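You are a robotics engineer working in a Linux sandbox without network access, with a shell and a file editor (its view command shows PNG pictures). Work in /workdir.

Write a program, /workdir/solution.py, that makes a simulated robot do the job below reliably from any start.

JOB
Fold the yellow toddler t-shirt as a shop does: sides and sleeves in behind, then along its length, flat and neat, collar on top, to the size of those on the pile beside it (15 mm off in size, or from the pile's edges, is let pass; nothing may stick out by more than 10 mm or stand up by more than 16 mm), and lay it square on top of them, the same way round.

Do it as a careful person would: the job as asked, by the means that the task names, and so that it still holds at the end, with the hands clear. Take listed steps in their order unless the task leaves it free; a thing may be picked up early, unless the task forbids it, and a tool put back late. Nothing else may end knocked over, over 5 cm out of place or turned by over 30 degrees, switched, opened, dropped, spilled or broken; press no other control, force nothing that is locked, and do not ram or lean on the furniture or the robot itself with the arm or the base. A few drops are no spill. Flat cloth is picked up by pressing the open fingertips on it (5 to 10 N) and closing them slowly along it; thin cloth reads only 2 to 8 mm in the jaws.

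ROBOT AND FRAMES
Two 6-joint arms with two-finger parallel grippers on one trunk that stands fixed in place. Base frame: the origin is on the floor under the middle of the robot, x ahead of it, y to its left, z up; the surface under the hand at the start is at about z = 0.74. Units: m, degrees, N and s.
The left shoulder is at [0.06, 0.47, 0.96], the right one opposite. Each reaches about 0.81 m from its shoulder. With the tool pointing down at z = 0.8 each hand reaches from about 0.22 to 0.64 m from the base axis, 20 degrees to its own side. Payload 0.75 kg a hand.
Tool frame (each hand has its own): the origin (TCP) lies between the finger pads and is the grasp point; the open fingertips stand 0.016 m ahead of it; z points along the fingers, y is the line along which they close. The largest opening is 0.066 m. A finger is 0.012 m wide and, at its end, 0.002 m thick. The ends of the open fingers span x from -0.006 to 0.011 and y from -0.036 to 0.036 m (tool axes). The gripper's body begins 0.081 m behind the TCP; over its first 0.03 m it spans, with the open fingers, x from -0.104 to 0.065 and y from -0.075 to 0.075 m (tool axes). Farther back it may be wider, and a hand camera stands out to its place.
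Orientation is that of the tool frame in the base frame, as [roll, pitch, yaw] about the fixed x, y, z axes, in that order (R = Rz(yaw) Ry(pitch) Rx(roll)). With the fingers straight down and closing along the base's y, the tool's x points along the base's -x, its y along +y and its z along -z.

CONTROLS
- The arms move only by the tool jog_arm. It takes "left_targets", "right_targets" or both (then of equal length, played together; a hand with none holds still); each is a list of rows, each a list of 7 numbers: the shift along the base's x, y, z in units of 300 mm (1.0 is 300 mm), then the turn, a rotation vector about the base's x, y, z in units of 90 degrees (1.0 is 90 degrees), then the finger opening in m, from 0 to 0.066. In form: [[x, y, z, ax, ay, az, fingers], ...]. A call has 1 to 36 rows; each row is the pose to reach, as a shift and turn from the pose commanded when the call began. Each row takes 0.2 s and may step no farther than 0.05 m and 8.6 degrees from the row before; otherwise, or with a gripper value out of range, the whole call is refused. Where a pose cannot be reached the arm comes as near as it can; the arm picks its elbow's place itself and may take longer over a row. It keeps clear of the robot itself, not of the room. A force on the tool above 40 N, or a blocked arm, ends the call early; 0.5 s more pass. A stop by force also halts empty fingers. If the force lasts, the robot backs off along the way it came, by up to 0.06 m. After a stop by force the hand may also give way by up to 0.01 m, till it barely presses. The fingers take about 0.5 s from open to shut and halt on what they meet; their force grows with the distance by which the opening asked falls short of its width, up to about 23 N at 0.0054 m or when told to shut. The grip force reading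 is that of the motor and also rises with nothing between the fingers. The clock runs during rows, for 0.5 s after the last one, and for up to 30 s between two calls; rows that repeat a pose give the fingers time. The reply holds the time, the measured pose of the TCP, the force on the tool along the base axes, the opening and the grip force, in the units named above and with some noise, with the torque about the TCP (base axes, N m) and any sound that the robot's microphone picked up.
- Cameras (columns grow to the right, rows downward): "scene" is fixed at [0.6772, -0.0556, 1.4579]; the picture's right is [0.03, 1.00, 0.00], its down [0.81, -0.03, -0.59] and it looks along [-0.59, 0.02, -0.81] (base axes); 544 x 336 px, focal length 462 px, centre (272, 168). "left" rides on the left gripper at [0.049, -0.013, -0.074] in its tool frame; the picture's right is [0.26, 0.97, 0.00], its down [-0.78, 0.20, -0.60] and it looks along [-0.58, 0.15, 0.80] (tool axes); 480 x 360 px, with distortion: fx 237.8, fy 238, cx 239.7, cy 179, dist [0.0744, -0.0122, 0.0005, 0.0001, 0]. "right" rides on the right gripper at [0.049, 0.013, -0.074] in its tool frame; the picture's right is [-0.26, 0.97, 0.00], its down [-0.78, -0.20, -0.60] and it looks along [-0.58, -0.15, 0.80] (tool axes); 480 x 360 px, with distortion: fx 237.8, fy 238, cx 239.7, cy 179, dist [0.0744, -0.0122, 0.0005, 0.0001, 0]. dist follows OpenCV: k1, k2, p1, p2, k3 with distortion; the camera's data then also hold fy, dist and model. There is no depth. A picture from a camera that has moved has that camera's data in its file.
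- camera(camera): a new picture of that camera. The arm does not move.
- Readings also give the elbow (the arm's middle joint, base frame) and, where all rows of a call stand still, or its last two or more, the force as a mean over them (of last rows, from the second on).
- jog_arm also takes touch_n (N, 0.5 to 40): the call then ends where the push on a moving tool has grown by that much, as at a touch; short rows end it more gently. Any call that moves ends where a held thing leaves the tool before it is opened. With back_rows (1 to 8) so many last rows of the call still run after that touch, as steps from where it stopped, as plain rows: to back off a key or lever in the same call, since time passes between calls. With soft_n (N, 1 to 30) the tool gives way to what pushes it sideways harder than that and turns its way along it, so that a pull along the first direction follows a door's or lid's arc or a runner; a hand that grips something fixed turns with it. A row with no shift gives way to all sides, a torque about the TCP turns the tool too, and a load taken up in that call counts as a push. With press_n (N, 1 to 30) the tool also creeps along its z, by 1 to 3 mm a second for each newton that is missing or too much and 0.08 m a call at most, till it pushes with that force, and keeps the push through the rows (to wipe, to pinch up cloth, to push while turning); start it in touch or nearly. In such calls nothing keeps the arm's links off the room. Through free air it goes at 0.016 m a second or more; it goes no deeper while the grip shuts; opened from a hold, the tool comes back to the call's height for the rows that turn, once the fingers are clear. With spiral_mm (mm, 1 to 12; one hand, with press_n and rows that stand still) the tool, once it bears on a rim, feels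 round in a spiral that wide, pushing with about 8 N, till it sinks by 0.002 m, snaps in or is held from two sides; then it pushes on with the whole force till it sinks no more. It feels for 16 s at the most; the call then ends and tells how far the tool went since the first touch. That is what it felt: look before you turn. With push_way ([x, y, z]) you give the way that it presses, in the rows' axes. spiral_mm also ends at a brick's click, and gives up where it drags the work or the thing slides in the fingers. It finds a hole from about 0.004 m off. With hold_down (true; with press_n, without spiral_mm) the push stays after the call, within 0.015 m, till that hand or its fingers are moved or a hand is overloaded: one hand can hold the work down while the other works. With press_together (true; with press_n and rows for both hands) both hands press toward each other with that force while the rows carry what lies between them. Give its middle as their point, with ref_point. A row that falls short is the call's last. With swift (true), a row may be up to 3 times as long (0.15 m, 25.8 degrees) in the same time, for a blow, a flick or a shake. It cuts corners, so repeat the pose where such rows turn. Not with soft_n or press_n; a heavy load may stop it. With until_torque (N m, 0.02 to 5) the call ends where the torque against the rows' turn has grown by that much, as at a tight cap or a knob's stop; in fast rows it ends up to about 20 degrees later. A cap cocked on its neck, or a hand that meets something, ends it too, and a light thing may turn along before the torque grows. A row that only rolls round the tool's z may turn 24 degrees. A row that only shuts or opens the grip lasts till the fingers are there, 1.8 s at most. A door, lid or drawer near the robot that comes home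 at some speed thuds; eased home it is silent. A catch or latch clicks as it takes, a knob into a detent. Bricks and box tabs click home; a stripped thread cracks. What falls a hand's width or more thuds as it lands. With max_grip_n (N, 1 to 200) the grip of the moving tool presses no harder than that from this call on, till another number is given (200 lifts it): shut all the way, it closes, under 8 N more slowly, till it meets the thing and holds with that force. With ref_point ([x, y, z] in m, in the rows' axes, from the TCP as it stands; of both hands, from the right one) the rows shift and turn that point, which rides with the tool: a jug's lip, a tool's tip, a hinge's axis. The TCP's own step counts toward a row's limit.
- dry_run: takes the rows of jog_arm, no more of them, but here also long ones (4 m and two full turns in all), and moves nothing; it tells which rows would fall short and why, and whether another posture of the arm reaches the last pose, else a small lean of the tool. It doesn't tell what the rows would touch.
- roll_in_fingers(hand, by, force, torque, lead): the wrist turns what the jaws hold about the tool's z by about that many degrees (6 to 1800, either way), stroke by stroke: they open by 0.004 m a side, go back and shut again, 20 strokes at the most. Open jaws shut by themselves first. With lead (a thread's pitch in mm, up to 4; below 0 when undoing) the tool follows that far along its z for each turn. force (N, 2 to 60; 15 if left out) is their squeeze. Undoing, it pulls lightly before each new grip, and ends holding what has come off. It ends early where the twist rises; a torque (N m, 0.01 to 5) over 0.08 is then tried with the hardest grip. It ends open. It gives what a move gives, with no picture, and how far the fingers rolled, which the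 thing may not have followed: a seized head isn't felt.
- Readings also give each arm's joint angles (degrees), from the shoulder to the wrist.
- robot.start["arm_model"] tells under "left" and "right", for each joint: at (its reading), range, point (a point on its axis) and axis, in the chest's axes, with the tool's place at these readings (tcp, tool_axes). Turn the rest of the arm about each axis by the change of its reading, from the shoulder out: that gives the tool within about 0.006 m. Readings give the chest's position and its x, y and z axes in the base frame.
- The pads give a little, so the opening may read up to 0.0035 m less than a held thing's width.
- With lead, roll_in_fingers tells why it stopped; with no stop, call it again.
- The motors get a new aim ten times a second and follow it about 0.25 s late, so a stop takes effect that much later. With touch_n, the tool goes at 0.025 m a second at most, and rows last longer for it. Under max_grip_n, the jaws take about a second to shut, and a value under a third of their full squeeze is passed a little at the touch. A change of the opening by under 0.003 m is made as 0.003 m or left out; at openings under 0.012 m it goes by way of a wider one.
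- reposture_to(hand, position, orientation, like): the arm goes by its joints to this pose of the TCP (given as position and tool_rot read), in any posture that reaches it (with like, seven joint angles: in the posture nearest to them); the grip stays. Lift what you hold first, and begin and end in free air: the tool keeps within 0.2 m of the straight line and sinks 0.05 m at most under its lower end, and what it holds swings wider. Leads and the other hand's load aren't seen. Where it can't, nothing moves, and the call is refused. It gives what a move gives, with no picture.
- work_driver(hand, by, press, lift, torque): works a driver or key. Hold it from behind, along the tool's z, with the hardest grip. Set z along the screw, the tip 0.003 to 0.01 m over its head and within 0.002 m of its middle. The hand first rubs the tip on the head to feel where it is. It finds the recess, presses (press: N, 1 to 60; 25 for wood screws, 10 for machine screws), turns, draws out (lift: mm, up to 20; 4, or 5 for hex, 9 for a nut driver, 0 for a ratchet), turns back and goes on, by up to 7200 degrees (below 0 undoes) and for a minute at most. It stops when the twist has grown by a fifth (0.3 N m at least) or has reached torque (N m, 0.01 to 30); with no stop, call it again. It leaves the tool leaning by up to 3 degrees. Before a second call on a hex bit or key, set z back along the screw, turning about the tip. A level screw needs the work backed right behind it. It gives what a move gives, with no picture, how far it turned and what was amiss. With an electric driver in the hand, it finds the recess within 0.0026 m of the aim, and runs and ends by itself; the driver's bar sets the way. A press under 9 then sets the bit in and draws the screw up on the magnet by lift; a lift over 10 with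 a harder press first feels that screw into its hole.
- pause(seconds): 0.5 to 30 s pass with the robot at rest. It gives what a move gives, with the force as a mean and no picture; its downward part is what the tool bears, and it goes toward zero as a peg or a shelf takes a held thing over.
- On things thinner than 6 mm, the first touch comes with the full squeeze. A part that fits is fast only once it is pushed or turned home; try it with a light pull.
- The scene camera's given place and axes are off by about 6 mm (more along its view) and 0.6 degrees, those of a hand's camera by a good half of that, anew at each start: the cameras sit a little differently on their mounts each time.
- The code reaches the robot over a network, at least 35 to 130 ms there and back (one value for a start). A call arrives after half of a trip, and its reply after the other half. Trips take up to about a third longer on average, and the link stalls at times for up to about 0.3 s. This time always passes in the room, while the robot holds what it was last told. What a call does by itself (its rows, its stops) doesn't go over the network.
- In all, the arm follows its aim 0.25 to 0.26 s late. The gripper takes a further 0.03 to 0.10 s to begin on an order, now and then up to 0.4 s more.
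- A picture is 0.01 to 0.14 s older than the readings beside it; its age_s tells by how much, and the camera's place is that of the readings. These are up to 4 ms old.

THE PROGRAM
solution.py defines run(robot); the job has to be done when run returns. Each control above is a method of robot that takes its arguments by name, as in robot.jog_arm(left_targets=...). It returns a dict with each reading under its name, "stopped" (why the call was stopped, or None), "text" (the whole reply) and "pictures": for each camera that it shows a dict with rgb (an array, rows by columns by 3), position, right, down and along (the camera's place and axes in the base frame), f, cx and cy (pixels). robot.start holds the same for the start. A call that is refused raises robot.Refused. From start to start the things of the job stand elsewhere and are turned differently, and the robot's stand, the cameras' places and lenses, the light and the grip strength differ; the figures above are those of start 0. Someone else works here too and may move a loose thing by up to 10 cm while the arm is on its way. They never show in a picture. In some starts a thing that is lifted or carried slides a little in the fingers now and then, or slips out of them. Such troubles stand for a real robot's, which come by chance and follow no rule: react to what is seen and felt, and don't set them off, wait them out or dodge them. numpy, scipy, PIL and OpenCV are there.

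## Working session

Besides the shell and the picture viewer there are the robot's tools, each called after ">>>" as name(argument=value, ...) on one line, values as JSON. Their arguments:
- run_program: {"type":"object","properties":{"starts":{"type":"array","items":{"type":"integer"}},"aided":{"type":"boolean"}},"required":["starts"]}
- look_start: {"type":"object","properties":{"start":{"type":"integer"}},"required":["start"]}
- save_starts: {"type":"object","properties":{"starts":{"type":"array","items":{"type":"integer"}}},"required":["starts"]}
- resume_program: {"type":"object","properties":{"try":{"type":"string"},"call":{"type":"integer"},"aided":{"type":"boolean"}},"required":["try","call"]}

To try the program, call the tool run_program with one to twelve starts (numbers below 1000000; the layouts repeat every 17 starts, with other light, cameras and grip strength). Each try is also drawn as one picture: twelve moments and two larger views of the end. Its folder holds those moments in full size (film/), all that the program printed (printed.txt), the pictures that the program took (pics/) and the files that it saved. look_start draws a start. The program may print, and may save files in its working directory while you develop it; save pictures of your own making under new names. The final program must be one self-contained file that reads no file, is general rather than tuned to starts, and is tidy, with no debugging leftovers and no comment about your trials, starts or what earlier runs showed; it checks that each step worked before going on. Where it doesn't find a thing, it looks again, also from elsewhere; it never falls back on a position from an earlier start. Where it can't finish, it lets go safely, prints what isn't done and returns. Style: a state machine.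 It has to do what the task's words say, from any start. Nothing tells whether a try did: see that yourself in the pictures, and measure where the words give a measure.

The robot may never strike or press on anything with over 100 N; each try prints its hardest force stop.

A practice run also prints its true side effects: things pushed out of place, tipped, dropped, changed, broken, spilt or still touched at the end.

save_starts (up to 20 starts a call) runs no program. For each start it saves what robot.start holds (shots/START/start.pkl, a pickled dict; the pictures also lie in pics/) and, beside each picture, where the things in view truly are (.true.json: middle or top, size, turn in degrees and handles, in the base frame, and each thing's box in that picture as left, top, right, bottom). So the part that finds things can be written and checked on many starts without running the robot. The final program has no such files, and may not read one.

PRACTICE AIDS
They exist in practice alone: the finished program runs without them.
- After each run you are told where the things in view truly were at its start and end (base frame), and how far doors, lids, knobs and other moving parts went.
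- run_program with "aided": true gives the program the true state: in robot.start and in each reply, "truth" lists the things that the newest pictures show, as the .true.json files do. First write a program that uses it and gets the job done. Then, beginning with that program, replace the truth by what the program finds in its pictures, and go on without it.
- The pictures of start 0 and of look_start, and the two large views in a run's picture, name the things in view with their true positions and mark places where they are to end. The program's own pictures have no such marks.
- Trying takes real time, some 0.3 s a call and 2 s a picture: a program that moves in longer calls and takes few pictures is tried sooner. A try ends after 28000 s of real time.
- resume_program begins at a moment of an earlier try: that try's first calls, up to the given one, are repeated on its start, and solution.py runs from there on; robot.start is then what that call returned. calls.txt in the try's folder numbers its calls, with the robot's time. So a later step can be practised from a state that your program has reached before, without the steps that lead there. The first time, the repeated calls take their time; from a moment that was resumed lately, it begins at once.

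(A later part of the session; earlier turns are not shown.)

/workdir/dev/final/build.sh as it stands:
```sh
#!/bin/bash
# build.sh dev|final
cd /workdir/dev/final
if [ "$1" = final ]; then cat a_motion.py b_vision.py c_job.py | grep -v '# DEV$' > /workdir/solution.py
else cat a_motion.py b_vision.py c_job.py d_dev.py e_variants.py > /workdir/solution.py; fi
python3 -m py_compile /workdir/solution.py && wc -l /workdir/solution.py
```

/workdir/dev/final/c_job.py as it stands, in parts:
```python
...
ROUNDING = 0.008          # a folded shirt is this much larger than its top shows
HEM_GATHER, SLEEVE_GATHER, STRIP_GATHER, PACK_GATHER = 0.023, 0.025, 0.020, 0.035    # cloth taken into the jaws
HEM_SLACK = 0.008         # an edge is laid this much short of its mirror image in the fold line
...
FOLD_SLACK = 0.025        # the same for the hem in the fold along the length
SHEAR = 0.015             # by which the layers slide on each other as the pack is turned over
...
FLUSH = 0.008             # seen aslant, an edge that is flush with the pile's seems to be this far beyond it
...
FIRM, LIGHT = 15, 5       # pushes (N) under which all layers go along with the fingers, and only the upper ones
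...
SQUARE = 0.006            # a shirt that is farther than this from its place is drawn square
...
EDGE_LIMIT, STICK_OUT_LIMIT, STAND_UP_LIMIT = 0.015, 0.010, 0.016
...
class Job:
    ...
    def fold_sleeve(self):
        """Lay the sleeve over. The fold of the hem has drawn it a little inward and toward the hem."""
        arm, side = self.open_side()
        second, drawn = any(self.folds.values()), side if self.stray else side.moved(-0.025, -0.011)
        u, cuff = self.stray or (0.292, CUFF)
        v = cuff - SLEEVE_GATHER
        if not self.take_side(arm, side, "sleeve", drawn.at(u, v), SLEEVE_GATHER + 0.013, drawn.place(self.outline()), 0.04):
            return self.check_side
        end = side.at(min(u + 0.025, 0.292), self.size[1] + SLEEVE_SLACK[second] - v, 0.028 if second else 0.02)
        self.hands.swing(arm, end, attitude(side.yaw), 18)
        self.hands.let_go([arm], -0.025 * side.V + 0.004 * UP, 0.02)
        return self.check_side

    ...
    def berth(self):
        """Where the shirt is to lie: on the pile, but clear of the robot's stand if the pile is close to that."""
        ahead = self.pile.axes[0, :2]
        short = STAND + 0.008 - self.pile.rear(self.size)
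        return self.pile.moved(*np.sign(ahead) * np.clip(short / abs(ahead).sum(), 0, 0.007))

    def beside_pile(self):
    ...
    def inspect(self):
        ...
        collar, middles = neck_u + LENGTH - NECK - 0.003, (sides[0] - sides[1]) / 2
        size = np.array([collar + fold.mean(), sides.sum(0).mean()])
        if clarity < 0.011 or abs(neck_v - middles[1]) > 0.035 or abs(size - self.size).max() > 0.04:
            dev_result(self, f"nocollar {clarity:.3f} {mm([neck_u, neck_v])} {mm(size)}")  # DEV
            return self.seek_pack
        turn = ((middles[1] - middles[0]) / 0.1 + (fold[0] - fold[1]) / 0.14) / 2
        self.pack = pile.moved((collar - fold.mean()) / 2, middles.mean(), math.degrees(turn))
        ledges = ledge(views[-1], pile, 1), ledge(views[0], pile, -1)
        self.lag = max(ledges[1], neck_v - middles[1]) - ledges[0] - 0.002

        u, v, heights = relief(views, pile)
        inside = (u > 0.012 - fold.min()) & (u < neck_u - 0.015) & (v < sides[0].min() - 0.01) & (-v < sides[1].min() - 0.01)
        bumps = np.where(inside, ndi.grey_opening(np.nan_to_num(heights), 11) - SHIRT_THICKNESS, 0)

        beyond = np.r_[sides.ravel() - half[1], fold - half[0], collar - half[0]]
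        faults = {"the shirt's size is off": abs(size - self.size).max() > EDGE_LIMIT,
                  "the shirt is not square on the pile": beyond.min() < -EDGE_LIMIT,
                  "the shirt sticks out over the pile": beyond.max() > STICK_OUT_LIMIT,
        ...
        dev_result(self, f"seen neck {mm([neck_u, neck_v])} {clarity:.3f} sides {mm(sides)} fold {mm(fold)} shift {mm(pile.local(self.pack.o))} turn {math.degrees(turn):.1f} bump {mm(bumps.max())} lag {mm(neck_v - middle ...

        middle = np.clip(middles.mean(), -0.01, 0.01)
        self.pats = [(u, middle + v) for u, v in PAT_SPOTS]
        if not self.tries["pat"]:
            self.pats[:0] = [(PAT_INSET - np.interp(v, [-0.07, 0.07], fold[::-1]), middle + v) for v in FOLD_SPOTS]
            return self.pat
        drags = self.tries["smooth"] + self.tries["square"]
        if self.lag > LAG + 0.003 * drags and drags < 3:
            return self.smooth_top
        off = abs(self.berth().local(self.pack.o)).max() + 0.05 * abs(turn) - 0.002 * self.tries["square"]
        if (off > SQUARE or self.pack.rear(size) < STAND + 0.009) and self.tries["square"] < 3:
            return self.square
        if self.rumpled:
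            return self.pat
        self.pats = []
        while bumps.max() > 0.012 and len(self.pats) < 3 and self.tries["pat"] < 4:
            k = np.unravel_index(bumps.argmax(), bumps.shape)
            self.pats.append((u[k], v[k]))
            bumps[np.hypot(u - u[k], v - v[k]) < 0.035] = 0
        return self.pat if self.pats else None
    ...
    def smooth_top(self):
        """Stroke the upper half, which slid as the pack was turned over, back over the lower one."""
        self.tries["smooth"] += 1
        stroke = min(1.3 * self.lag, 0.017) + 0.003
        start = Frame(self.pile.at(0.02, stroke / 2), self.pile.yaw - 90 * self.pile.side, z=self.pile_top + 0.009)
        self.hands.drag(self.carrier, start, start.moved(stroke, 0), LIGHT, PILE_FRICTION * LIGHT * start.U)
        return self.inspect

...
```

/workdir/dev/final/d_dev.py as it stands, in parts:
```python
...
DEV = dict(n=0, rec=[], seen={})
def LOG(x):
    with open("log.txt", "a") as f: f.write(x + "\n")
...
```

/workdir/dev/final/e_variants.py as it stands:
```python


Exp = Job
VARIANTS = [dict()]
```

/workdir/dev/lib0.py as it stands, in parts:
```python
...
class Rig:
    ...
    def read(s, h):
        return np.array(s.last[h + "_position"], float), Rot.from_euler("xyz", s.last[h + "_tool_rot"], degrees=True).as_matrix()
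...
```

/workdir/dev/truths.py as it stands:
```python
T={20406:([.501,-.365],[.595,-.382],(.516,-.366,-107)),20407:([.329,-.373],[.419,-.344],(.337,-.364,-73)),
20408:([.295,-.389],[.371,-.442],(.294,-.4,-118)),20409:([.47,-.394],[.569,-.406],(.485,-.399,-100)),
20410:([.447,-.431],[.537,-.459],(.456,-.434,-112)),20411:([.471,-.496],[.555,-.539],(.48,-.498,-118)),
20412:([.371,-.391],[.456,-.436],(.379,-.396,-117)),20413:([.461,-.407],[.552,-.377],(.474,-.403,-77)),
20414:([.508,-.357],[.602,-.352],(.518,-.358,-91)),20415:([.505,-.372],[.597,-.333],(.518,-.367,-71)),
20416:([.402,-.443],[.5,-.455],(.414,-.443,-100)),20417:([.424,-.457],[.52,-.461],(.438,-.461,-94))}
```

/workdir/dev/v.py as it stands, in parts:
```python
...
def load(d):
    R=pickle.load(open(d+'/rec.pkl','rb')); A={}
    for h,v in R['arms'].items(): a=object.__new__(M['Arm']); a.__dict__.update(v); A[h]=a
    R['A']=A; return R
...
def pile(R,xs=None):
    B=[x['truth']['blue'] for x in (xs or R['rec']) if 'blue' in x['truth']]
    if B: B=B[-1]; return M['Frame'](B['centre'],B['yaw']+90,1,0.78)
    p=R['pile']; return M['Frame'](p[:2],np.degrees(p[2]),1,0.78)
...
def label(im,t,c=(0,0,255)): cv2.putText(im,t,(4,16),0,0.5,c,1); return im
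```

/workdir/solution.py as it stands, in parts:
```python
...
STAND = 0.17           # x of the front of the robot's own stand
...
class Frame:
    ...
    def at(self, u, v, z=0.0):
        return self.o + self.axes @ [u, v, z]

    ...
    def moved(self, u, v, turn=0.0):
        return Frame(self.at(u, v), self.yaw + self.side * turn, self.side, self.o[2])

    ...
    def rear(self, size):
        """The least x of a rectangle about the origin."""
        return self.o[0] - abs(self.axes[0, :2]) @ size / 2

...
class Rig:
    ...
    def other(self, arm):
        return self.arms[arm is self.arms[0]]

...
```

```bash
cd /workdir/dev/final; cp c_job.py /tmp/c_job_028.py; grep -h "PILE near" /workdir/runs/027_*/log.txt | awk '{print $4,$5}' | sort | uniq -c | sort -rn | head -5; python3 - <<'E'
s=open('c_job.py').read()
def rep(a,b):
    global s
    assert s.count(a)==1,a
    s=s.replace(a,b)
rep("SLEEVE_SLACK = (0.014, 0.015)","SLEEVE_SLACK = (0.013, 0.013)")
rep('''        """Lay the sleeve over. The fold of the hem has drawn it a little inward and toward the hem."""
''','''        """Lay the sleeve over, which the fold of the hem has drawn a little inward and toward the hem.
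        The second sleeve makes up for a first fold that has come out wide or narrow."""
''')
rep('''        end = side.at(min(u + 0.025, 0.292), self.size[1] + SLEEVE_SLACK[second] - v, 0.028 if second else 0.02)
''','''        excess = self.folds[self.hands.other(arm)][1] + ROUNDING - self.size[1] / 2 if second else 0.0
        slack = SLEEVE_SLACK - np.clip(1.5 * excess, -0.004, 0.007)
        end = side.at(min(u + 0.025, 0.292), self.size[1] + slack - v, 0.028 if second else 0.02)
''')
rep('''HEM_SLACK = 0.008         # an edge is laid this much short of its mirror image in the fold line
SLEEVE_SLACK = (0.013, 0.013)    # the same for the first sleeve and the second
''','''HEM_SLACK = 0.008         # an edge is laid this much short of its mirror image in the fold line
SLEEVE_SLACK = 0.013      # the same for a sleeve
''')
rep("LAG = 0.005               # an upper","LAG = 0.0075              # an upper")
rep('''        self.lag = max(ledges[1], neck_v - middles[1]) - ledges[0] - 0.002
''','''        self.lag = max(max(ledges[1], neck_v - middles[1] - 0.005), -ledges[0], key=abs)
''')
rep("max(max(ledges[1], neck_v - middles[1] - 0.005), -ledges[0], key=abs)","max(-ledges[0], max(ledges[1], neck_v - middles[1] - 0.005), key=abs)")
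rep("if self.lag > LAG + 0.003 * drags and drags < 3:","if abs(self.lag) > LAG + 0.001 * drags and drags < 3:")
rep('''        stroke = min(1.3 * self.lag, 0.017) + 0.003
''','''        way = np.sign(self.lag)
        stroke = way * (min(1.3 * abs(self.lag), 0.017) + 0.003)
''')
rep("PILE_FRICTION * LIGHT * start.U)","PILE_FRICTION * LIGHT * way * start.U)")
rep('''        return self.pile.moved(*np.sign(ahead) * np.clip(short / abs(ahead).sum(), 0, 0.007))
''','''        return self.pile.moved(*np.clip(short * ahead, [-0.008, -0.002], [0.008, 0.002])) if short > 0 else self.pile
''')
rep('''        if (off > SQUARE or self.pack.rear(size) < STAND + 0.009) and self.tries["square"] < 3:
''','''        overhang = beyond.max() > STICK_OUT_LIMIT - 0.001 or self.pack.rear(size) < STAND + 0.006
        if (off > SQUARE or overhang) and self.tries["square"] < 3:
''')
open('c_job.py','w').write(s)
E
grep -h "rear" /workdir/runs/02[45]_start2473/log.txt /workdir/runs/02[45]_start2490/log.txt /workdir/runs/025_start2694/log.txt | sed 's/.*shift/shift/' | cut -c1-90
./build.sh final; diff /tmp/solution_028.py /workdir/solution.py; cd /workdir; (python3 dev/mock2.py 8 2>&1 | tail -3 & python3 dev/mock2.py 3 2>&1 | tail -3; wait)
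```

```text
      7 [190, 172]
      6 [191, 173]
      4 [190, 171]
      4 [189, 171]
      2 [191, 171]
shift [8, 9] turn 4.6 bump 17 lag 3 rear 183 ['the shirt is not square on the pile', 'the 
shift [3, 12] turn 4.4 bump 5 lag 1 rear 183 ['the shirt is not square on the pile', 'the 
shift [4, 10] turn 3.6 bump 8 lag -5 rear 182 []
shift [3, 9] turn 3.2 bump 5 lag -3 rear 181 []
shift [10, 10] turn -3.2 bump 19 lag 20 rear 185 ["the shirt's size is off", 'the shirt is
shift [7, 12] turn -0.3 bump 7 lag 13 rear 188 ["the shirt's size is off", 'the shirt is n
shift [3, -2] turn -2.3 bump 10 lag 10 rear 180 ["the shirt's size is off", 'the shirt is 
shift [3, 7] turn 2.5 bump 11 lag -15 rear 181 []
shift [7, 7] turn 1.4 bump 11 lag -12 rear 183 []
shift [7, 7] turn 1.0 bump 5 lag -6 rear 183 []
shift [9, -2] turn 3.9 bump 25 lag 3 rear 179 ['the shirt is not square on the pile', 'the
shift [7, -2] turn 3.5 bump 5 lag 2 rear 177 ['the shirt is not square on the pile']
shift [8, 4] turn 2.3 bump 7 lag 2 rear 180 []
shift [7, 4] turn 1.9 bump 5 lag 2 rear 179 []
1463 /workdir/solution.py
851c851
< SLEEVE_SLACK = (0.014, 0.015)    # the same for the first sleeve and the second
---
> SLEEVE_SLACK = 0.013      # the same for a sleeve
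859c859
< LAG = 0.005               # an upper half that lies farther than this beside the lower one is stroked back
---
> LAG = 0.0075              # an upper half that lies farther than this beside the lower one is stroked back
1100c1100,1101
<         """Lay the sleeve over. The fold of the hem has drawn it a little inward and toward the hem."""
---
>         """Lay the sleeve over, which the fold of the hem has drawn a little inward and toward the hem.
>         The second sleeve makes up for a first fold that has come out wide or narrow."""
1107c1108,1110
<         end = side.at(min(u + 0.025, 0.292), self.size[1] + SLEEVE_SLACK[second] - v, 0.028 if second else 0.02)
---
>         excess = self.folds[self.hands.other(arm)][1] + ROUNDING - self.size[1] / 2 if second else 0.0
>         slack = SLEEVE_SLACK - np.clip(1.5 * excess, -0.004, 0.007)
>         end = side.at(min(u + 0.025, 0.292), self.size[1] + slack - v, 0.028 if second else 0.02)
1236c1239
<         return self.pile.moved(*np.sign(ahead) * np.clip(short / abs(ahead).sum(), 0, 0.007))
---
>         return self.pile.moved(*np.clip(short * ahead, [-0.008, -0.002], [0.008, 0.002])) if short > 0 else self.pile
1382c1385
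<         self.lag = max(ledges[1], neck_v - middles[1]) - ledges[0] - 0.002
---
>         self.lag = max(-ledges[0], max(ledges[1], neck_v - middles[1] - 0.005), key=abs)
1402c1405
<         if self.lag > LAG + 0.003 * drags and drags < 3:
---
>         if abs(self.lag) > LAG + 0.001 * drags and drags < 3:
1405c1408,1409
<         if (off > SQUARE or self.pack.rear(size) < STAND + 0.009) and self.tries["square"] < 3:
---
>         overhang = beyond.max() > STICK_OUT_LIMIT - 0.001 or self.pack.rear(size) < STAND + 0.006
>         if (off > SQUARE or overhang) and self.tries["square"] < 3:
1435c1439,1440
<         stroke = min(1.3 * self.lag, 0.017) + 0.003
---
>         way = np.sign(self.lag)
>         stroke = way * (min(1.3 * abs(self.lag), 0.017) + 0.003)
1437c1442
<         self.hands.drag(self.carrier, start, start.moved(stroke, 0), LIGHT, PILE_FRICTION * LIGHT * start.U)
---
>         self.hands.drag(self.carrier, start, start.moved(stroke, 0), LIGHT, PILE_FRICTION * LIGHT * way * start.U)
The shirt lies folded on the pile.
done, sim time 205.0 unused []
The shirt lies folded on the pile.
done, sim time 280.4 unused []
```

```bash
cd /workdir/dev/final; sed -i 's/\[-0.008, -0.002\], \[0.008, 0.002\]/[-0.009, -0.003], [0.009, 0.003]/' c_job.py; ./build.sh final; grep -n "short \* ahead" /workdir/solution.py; awk 'length>130' /workdir/solution.py; grep -c "DEV\|LOG" /workdir/solution.py; cp /workdir/solution.py /tmp/solution_029.py
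```

```text
1463 /workdir/solution.py
1239:        return self.pile.moved(*np.clip(short * ahead, [-0.009, -0.003], [0.009, 0.003])) if short > 0 else self.pile
0
```

>>> run_program(starts=[20418,20419,20420,20421,20422,20423,20424,20425,20426,20427], aided=false)

```text
start 20418: the program ran to its end; ended at 209 s after 152 calls; force stops 0; side effects: none; picture: runs/029_start20418/film.png
truly, at the start (base frame, m): yellow toddler t-shirt middle [0.439, -0.004, 0.742], its own corners (two of the hem, then the upper outer ends) [[0.238, -0.16, 0.742], [0.23, 0.141, 0.742], [0.533, 0.229, 0.743], [0.546, -0.231, 0.743]], the middle of its top edge [0.619, 0.001, 0.742], 100% lying open; folded blue t-shirt middle [0.45, -0.418, 0.77], turned -73.0 degrees; folded green t-shirt middle [0.457, -0.419, 0.75], turned -76.0 degrees
truly, at the end (base frame, m): yellow toddler t-shirt middle [0.438, -0.419, 0.791], its own corners (two of the hem, then the upper outer ends) [[0.518, -0.36, 0.79], [0.532, -0.427, 0.79], [0.445, -0.37, 0.794], [0.473, -0.459, 0.789]], the middle of its top edge [0.531, -0.382, 0.788], 29% lying open; folded blue t-shirt middle [0.45, -0.418, 0.77], turned -73.0 degrees; folded green t-shirt middle [0.457, -0.419, 0.75], turned -76.0 degrees
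The shirt lies folded on the pile.

start 20419: the program ran to its end; ended at 248 s after 177 calls; force stops 0; side effects: none; picture: runs/029_start20419/film.png
truly, at the start (base frame, m): yellow toddler t-shirt middle [0.39, -0.081, 0.742], its own corners (two of the hem, then the upper outer ends) [[0.179, -0.224, 0.742], [0.191, 0.077, 0.742], [0.5, 0.145, 0.743], [0.482, -0.315, 0.743]], the middle of its top edge [0.57, -0.088, 0.742], 100% lying open; folded blue t-shirt middle [0.399, -0.503, 0.77], turned -109.0 degrees; folded green t-shirt middle [0.399, -0.512, 0.75], turned -112.0 degrees
truly, at the end (base frame, m): yellow toddler t-shirt middle [0.386, -0.498, 0.791], its own corners (two of the hem, then the upper outer ends) [[0.483, -0.491, 0.79], [0.46, -0.55, 0.785], [0.423, -0.466, 0.793], [0.391, -0.547, 0.79]], the middle of its top edge [0.476, -0.53, 0.783], 28% lying open; folded blue t-shirt middle [0.399, -0.503, 0.77], turned -109.0 degrees; folded green t-shirt middle [0.399, -0.512, 0.75], turned -112.0 degrees
The shirt lies folded on the pile.

start 20420: the program ran to its end; ended at 221 s after 149 calls; force stops 0; side effects: none; picture: runs/029_start20420/film.png
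truly, at the start (base frame, m): yellow toddler t-shirt middle [0.436, 0.039, 0.742], its own corners (two of the hem, then the upper outer ends) [[0.209, -0.076, 0.742], [0.258, 0.221, 0.742], [0.573, 0.25, 0.743], [0.498, -0.204, 0.743]], the middle of its top edge [0.613, 0.01, 0.742], 100% lying open; folded blue t-shirt middle [0.5, -0.384, 0.77], turned -70.0 degrees; folded green t-shirt middle [0.508, -0.385, 0.75], turned -73.0 degrees
truly, at the end (base frame, m): yellow toddler t-shirt middle [0.49, -0.387, 0.791], its own corners (two of the hem, then the upper outer ends) [[0.566, -0.307, 0.791], [0.582, -0.371, 0.791], [0.497, -0.334, 0.794], [0.521, -0.427, 0.79]], the middle of its top edge [0.58, -0.356, 0.791], 28% lying open; folded blue t-shirt middle [0.5, -0.384, 0.77], turned -70.0 degrees; folded green t-shirt middle [0.508, -0.385, 0.75], turned -73.0 degrees
The shirt lies folded on the pile.

start 20421: the program ran to its end; ended at 243 s after 178 calls; force stops 0; side effects: none; picture: runs/029_start20421/film.png
truly, at the start (base frame, m): yellow toddler t-shirt middle [0.423, -0.011, 0.742], its own corners (two of the hem, then the upper outer ends) [[0.243, -0.191, 0.742], [0.198, 0.107, 0.742], [0.488, 0.231, 0.743], [0.557, -0.224, 0.743]], the middle of its top edge [0.601, 0.016, 0.742], 100% lying open; folded blue t-shirt middle [0.375, -0.401, 0.77], turned -79.0 degrees
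truly, at the end (base frame, m): yellow toddler t-shirt middle [0.365, -0.401, 0.791], its own corners (two of the hem, then the upper outer ends) [[0.454, -0.335, 0.789], [0.452, -0.392, 0.8], [0.379, -0.348, 0.794], [0.392, -0.44, 0.79]], the middle of its top edge [0.458, -0.373, 0.794], 27% lying open; folded blue t-shirt middle [0.375, -0.402, 0.77], turned -79.0 degrees; folded green t-shirt middle [0.382, -0.403, 0.75], turned -82.0 degrees
The shirt lies folded on the pile.

start 20422: the program ran to its end; ended at 216 s after 164 calls; force stops 0; side effects: none; picture: runs/029_start20422/film.png
truly, at the start (base frame, m): yellow toddler t-shirt middle [0.424, -0.089, 0.742], its own corners (two of the hem, then the upper outer ends) [[0.198, -0.207, 0.742], [0.244, 0.091, 0.742], [0.558, 0.124, 0.743], [0.489, -0.332, 0.743]], the middle of its top edge [0.602, -0.116, 0.742], 100% lying open; folded blue t-shirt middle [0.434, -0.456, 0.77], turned -96.0 degrees; folded green t-shirt middle [0.438, -0.463, 0.75], turned -98.0 degrees
truly, at the end (base frame, m): yellow toddler t-shirt middle [0.429, -0.42, 0.788], its own corners (two of the hem, then the upper outer ends) [[0.498, -0.307, 0.753], [0.51, -0.351, 0.769], [0.437, -0.482, 0.782], [0.463, -0.403, 0.782]], the middle of its top edge [0.514, -0.477, 0.782], 31% lying open; folded blue t-shirt middle [0.434, -0.456, 0.77], turned -96.0 degrees
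Giving up: the shirt has not come down on the pile as it should
Not done: the shirt's size is off; the shirt sticks out over the pile; a layer of the shirt sticks out; the shirt is not flat.

start 20423: the program ran to its end; ended at 358 s after 259 calls; force stops 0; side effects: none; picture: runs/029_start20423/film.png
truly, at the start (base frame, m): yellow toddler t-shirt middle [0.458, 0.035, 0.742], its own corners (two of the hem, then the upper outer ends) [[0.218, -0.048, 0.742], [0.308, 0.239, 0.743], [0.624, 0.224, 0.743], [0.487, -0.215, 0.743]], the middle of its top edge [0.631, -0.019, 0.742], 100% lying open; folded blue t-shirt middle [0.516, -0.366, 0.77], turned -107.0 degrees; folded green t-shirt middle [0.516, -0.375, 0.75], turned -110.0 degrees
truly, at the end (base frame, m): yellow toddler t-shirt middle [0.5, -0.365, 0.792], its own corners (two of the hem, then the upper outer ends) [[0.598, -0.343, 0.788], [0.574, -0.398, 0.789], [0.535, -0.337, 0.791], [0.509, -0.413, 0.79]], the middle of its top edge [0.595, -0.381, 0.783], 28% lying open; folded blue t-shirt middle [0.517, -0.366, 0.77], turned -107.0 degrees; folded green t-shirt middle [0.517, -0.375, 0.75], turned -110.0 degrees
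The shirt lies folded on the pile.

start 20424: the program ran to its end; ended at 252 s after 178 calls; force stops 0; side effects: none; picture: runs/029_start20424/film.png
truly, at the start (base frame, m): yellow toddler t-shirt middle [0.411, 0.018, 0.742], its own corners (two of the hem, then the upper outer ends) [[0.202, -0.127, 0.742], [0.21, 0.174, 0.742], [0.518, 0.245, 0.743], [0.506, -0.215, 0.743]], the middle of its top edge [0.591, 0.013, 0.742], 100% lying open; folded blue t-shirt middle [0.337, -0.364, 0.77], turned -73.0 degrees; folded green t-shirt middle [0.345, -0.364, 0.75], turned -75.0 degrees
truly, at the end (base frame, m): yellow toddler t-shirt middle [0.326, -0.366, 0.791], its own corners (two of the hem, then the upper outer ends) [[0.404, -0.304, 0.789], [0.415, -0.361, 0.794], [0.335, -0.317, 0.794], [0.365, -0.409, 0.79]], the middle of its top edge [0.419, -0.339, 0.786], 27% lying open; folded blue t-shirt middle [0.337, -0.364, 0.77], turned -73.0 degrees; folded green t-shirt middle [0.345, -0.364, 0.75], turned -75.0 degrees
The shirt lies folded on the pile.

start 20425: the program ran to its end; ended at 253 s after 179 calls; force stops 0; side effects: none; picture: runs/029_start20425/film.png
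truly, at the start (base frame, m): yellow toddler t-shirt middle [0.421, 0.048, 0.742], its own corners (two of the hem, then the upper outer ends) [[0.266, -0.153, 0.742], [0.182, 0.136, 0.743], [0.453, 0.298, 0.743], [0.582, -0.145, 0.743]], the middle of its top edge [0.594, 0.099, 0.742], 100% lying open; folded blue t-shirt middle [0.298, -0.39, 0.77], turned -118.0 degrees; folded green t-shirt middle [0.295, -0.398, 0.75], turned -121.0 degrees
truly, at the end (base frame, m): yellow toddler t-shirt middle [0.297, -0.386, 0.791], its own corners (two of the hem, then the upper outer ends) [[0.401, -0.398, 0.789], [0.368, -0.453, 0.793], [0.345, -0.361, 0.794], [0.294, -0.436, 0.792]], the middle of its top edge [0.378, -0.432, 0.789], 27% lying open; folded blue t-shirt middle [0.298, -0.39, 0.77], turned -118.0 degrees; folded green t-shirt middle [0.295, -0.398, 0.75], turned -121.0 degrees
The shirt lies folded on the pile.

start 20426: the program ran to its end; ended at 259 s after 195 calls; force stops 0; side effects: none; picture: runs/029_start20426/film.png
truly, at the start (base frame, m): yellow toddler t-shirt middle [0.445, 0.024, 0.742], its own corners (two of the hem, then the upper outer ends) [[0.23, -0.113, 0.742], [0.251, 0.188, 0.742], [0.561, 0.246, 0.743], [0.53, -0.213, 0.743]], the middle of its top edge [0.624, 0.011, 0.742], 100% lying open; folded blue t-shirt middle [0.484, -0.399, 0.77], turned -100.0 degrees; folded green t-shirt middle [0.488, -0.406, 0.75], turned -102.0 degrees
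truly, at the end (base frame, m): yellow toddler t-shirt middle [0.472, -0.394, 0.791], its own corners (two of the hem, then the upper outer ends) [[0.567, -0.359, 0.789], [0.56, -0.434, 0.791], [0.505, -0.355, 0.794], [0.494, -0.435, 0.79]], the middle of its top edge [0.569, -0.404, 0.785], 28% lying open; folded blue t-shirt middle [0.484, -0.399, 0.77], turned -100.0 degrees; folded green t-shirt middle [0.488, -0.406, 0.75], turned -102.0 degrees
The shirt lies folded on the pile.

start 20427: the program ran to its end; ended at 233 s after 164 calls; force stops 0; side effects: none; picture: runs/029_start20427/film.png
truly, at the start (base frame, m): yellow toddler t-shirt middle [0.464, -0.062, 0.742], its own corners (two of the hem, then the upper outer ends) [[0.266, -0.222, 0.742], [0.252, 0.079, 0.742], [0.554, 0.173, 0.743], [0.576, -0.287, 0.743]], the middle of its top edge [0.644, -0.053, 0.742], 100% lying open; folded blue t-shirt middle [0.456, -0.434, 0.77], turned -112.0 degrees; folded green t-shirt middle [0.455, -0.443, 0.75], turned -114.0 degrees
truly, at the end (base frame, m): yellow toddler t-shirt middle [0.449, -0.427, 0.791], its own corners (two of the hem, then the upper outer ends) [[0.541, -0.421, 0.791], [0.518, -0.483, 0.79], [0.487, -0.405, 0.79], [0.447, -0.473, 0.789]], the middle of its top edge [0.54, -0.464, 0.786], 29% lying open; folded blue t-shirt middle [0.456, -0.434, 0.77], turned -112.0 degrees; folded green t-shirt middle [0.455, -0.443, 0.75], turned -114.0 degrees
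The shirt lies folded on the pile.
```

```bash
cd /workdir/dev; cat >> truths.py <<'E'
T.update({20418:([.438,-.419],[.531,-.382],(.45,-.418,-73)),20419:([.386,-.498],[.476,-.53],(.399,-.503,-109)),
20420:([.49,-.387],[.58,-.356],(.5,-.384,-70)),20421:([.365,-.401],[.458,-.373],(.375,-.402,-79)),
20422:([.429,-.42],[.514,-.477],(.434,-.456,-96)),20423:([.5,-.365],[.595,-.381],(.517,-.366,-107)),
20424:([.326,-.366],[.419,-.339],(.337,-.364,-73)),20425:([.297,-.386],[.378,-.432],(.298,-.39,-118)),
20426:([.472,-.394],[.569,-.404],(.484,-.399,-100)),20427:([.449,-.427],[.54,-.464],(.456,-.434,-112))})
E
python3 mkrec.py 029; mv /workdir/runs/029_start20422 /workdir/runs/x029_start20422; python3 judge.py 029; mv /workdir/runs/x029_start20422 /workdir/runs/029_start20422
```

```text
[('20418', 2), ('20419', 4), ('20420', 2), ('20421', 4), ('20422', 0), ('20423', 9), ('20424', 4), ('20425', 4), ('20426', 4), ('20427', 2)]
20418 L 1 true c [-12, 3] neck [88, 11] cal [1, 1] sides [[88, 91], [85, 87]] fold [99, 104] ledges [0, 6] top 28
20419 L 2 true c [-14, 0] neck [82, 0] cal [7, 3] sides [[88, 87], [88, 90]] fold [106, 106] ledges [0, 0] top 33
20420 L 3 true c [-10, 1] neck [85, -1] cal [0, -1] sides [[81, 87], [89, 89]] fold [98, 96] ledges [7, 0] top 27
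20421 L 4 true c [-10, 3] neck [87, 13] cal [6, 1] sides [[87, 93], [84, 81]] fold [99, 95] ledges [0, 0] top 30
20423 L 6 true c [-17, -4] neck [79, 8] cal [4, 5] sides [[79, 88], [94, 90]] fold [111, 97] ledges [0, 0] top 33
20424 L 7 true c [-11, 1] neck [86, 0] cal [0, 4] sides [[83, 83], [85, 89]] fold [98, 100] ledges [7, 0] top 30
20425 L 8 true c [-3, 3] neck [90, 0] cal [2, 0] sides [[86, 89], [79, 89]] fold [91, 87] ledges [4, 0] top 27
20426 L 9 true c [-13, 3] neck [85, 10] cal [10, 4] sides [[84, 93], [85, 87]] fold [105, 103] ledges [0, 0] top 31
20427 L 10 true c [-9, 4] neck [89, 4] cal [3, -1] sides [[88, 88], [89, 93]] fold [100, 98] ledges [5, 0] top 33
```

View /tmp/a.png

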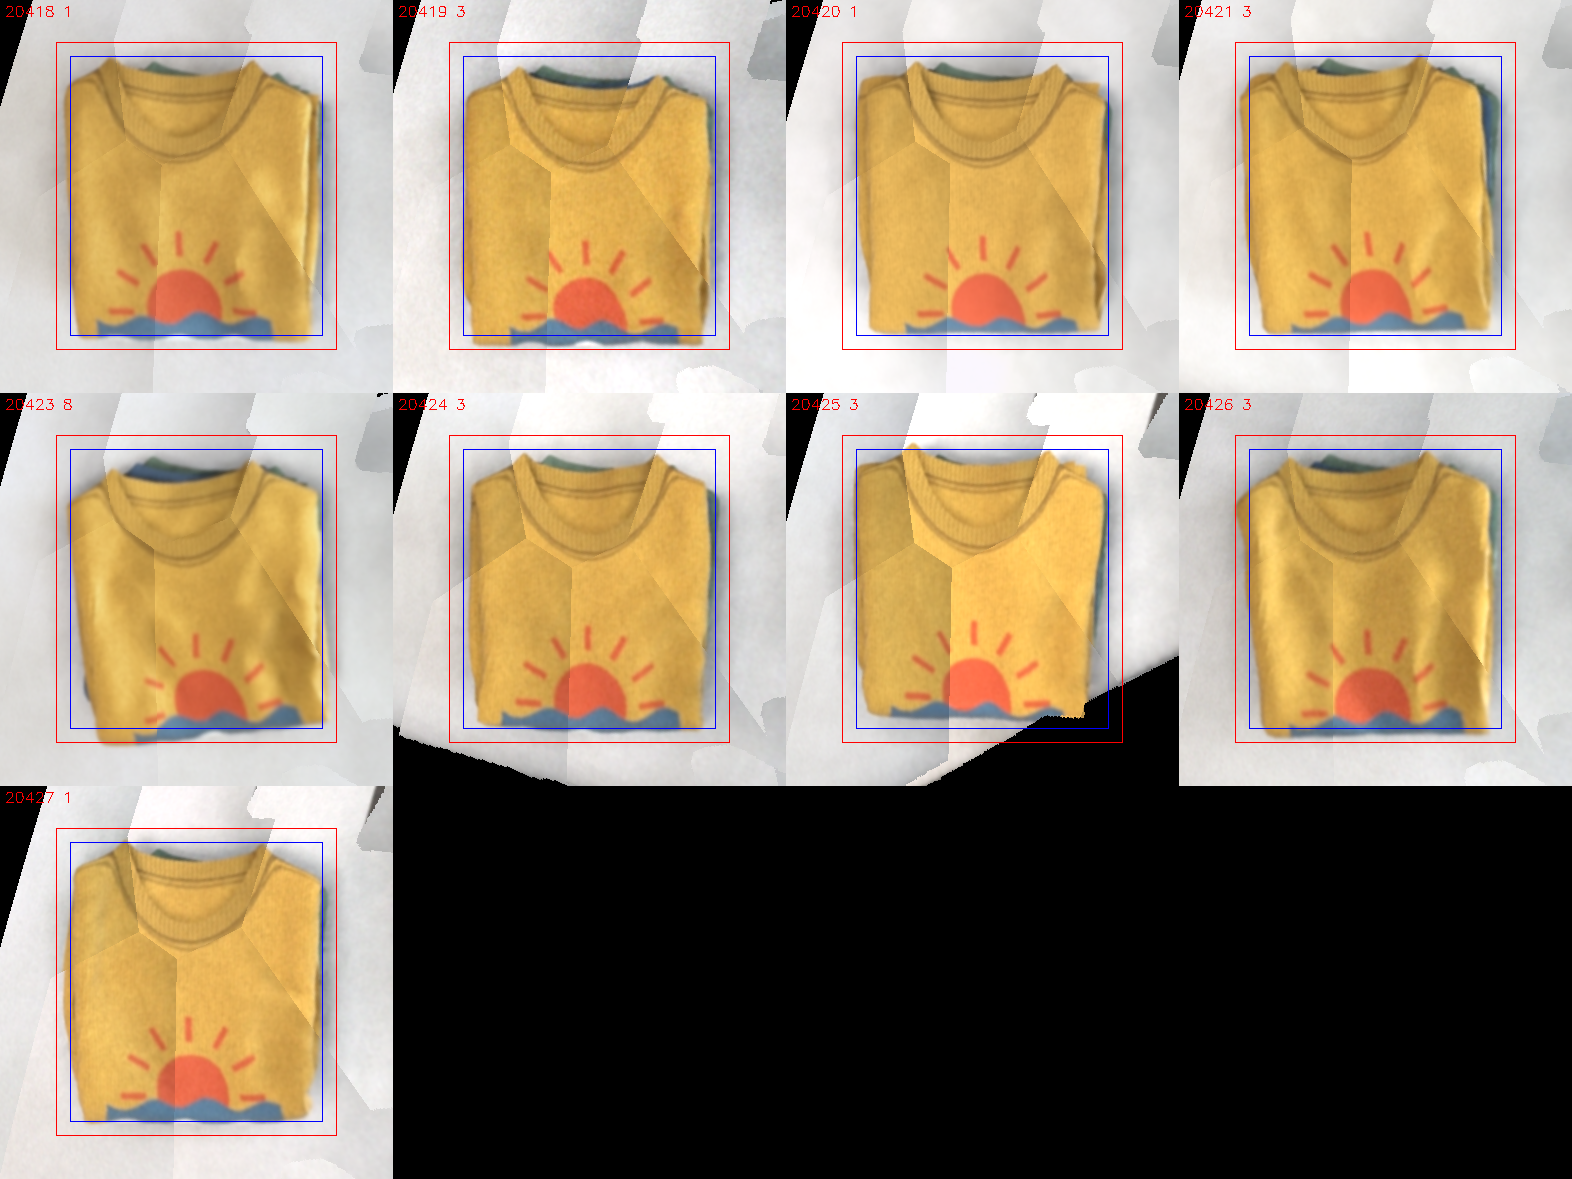

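View /workdir/runs/029_start20422/film.png

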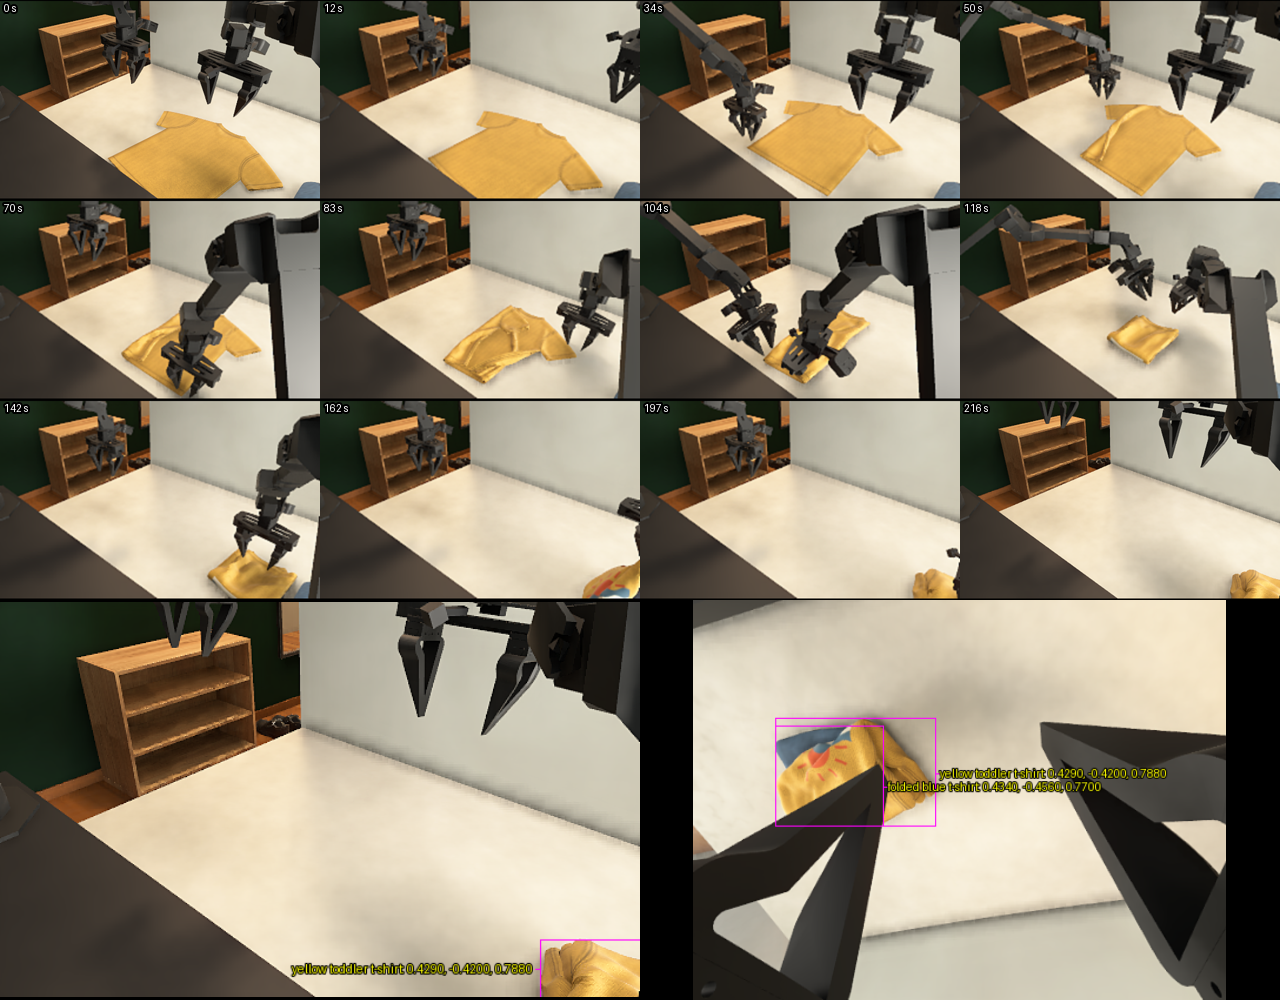

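```bash
cd /workdir/dev; d=/workdir/runs/029_start20422; awk '{printf "%s", substr($4,1,1)}' $d/calls.txt | tail -c 75; echo; sed -n '108,140p' $d/calls.txt | tr '\n' ';'; echo; python3 - <<'E'
from v import *
R=load('/workdir/runs/029_start20422'); x=R['rec']; print([(r['n'],r['cam'][0]) for r in x[-36:]])
ims=[label(cv2.resize(r['pic']['rgb'][...,::-1].copy(),(400,300)),f"{r['n']} {r['cam']}") for r in x[-32:-12]]
cv2.imwrite('/tmp/a.png',np.vstack([np.hstack(ims[i:i+4]) for i in range(0,20,4)]))
E
```

```text
ccjcjcjjjjjjjcjcjcjcdjcjjjdjjjjcjcjcjcjjjjjcjcjcjcjcjjjjcjcjcjcjcjccjccjccj
108 148.7 s jog_arm;109 148.8 s camera;110 149.0 s dry_run;111 152.4 s jog_arm;112 152.4 s camera;113 154.5 s jog_arm;114 157.4 s jog_arm;115 159.8 s jog_arm;116 159.9 s dry_run;117 162.1 s jog_arm;118 164.9 s jog_arm;119 167.8 s jog_arm;120 169.2 s jog_arm;121 169.2 s camera;122 170.5 s jog_arm;123 170.6 s camera;124 171.8 s jog_arm;125 171.9 s camera;126 173.1 s jog_arm;127 173.2 s camera;128 176.2 s jog_arm;129 177.4 s jog_arm;130 178.4 s jog_arm;131 180.3 s jog_arm;132 183.3 s jog_arm;133 183.4 s camera;134 184.4 s jog_arm;135 184.5 s camera;136 185.6 s jog_arm;137 185.6 s camera;138 186.6 s jog_arm;139 186.7 s camera;140 187.7 s jog_arm;
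[(88, 'r'), (91, 'l'), (92, 'r'), (97, 'l'), (98, 'r'), (104, 'l'), (105, 'r'), (107, 'l'), (108, 'r'), (110, 'r'), (113, 'l'), (123, 'r'), (125, 'r'), (127, 'r'), (129, 'r'), (133, 'r'), (143, 'l'), (145, 'l'), (148, 'l'), (150, 'l'), (157, 'r'), (159, 'r'), (161, 'r'), (163, 'r'), (165, 'r'), (171, 'r'), (173, 'r'), (175, 'r'), (178, 'r'), (180, 'r'), (182, 'l'), (183, 'r'), (185, 'l'), (186, 'r'), (188, 'l'), (189, 'r')]
```

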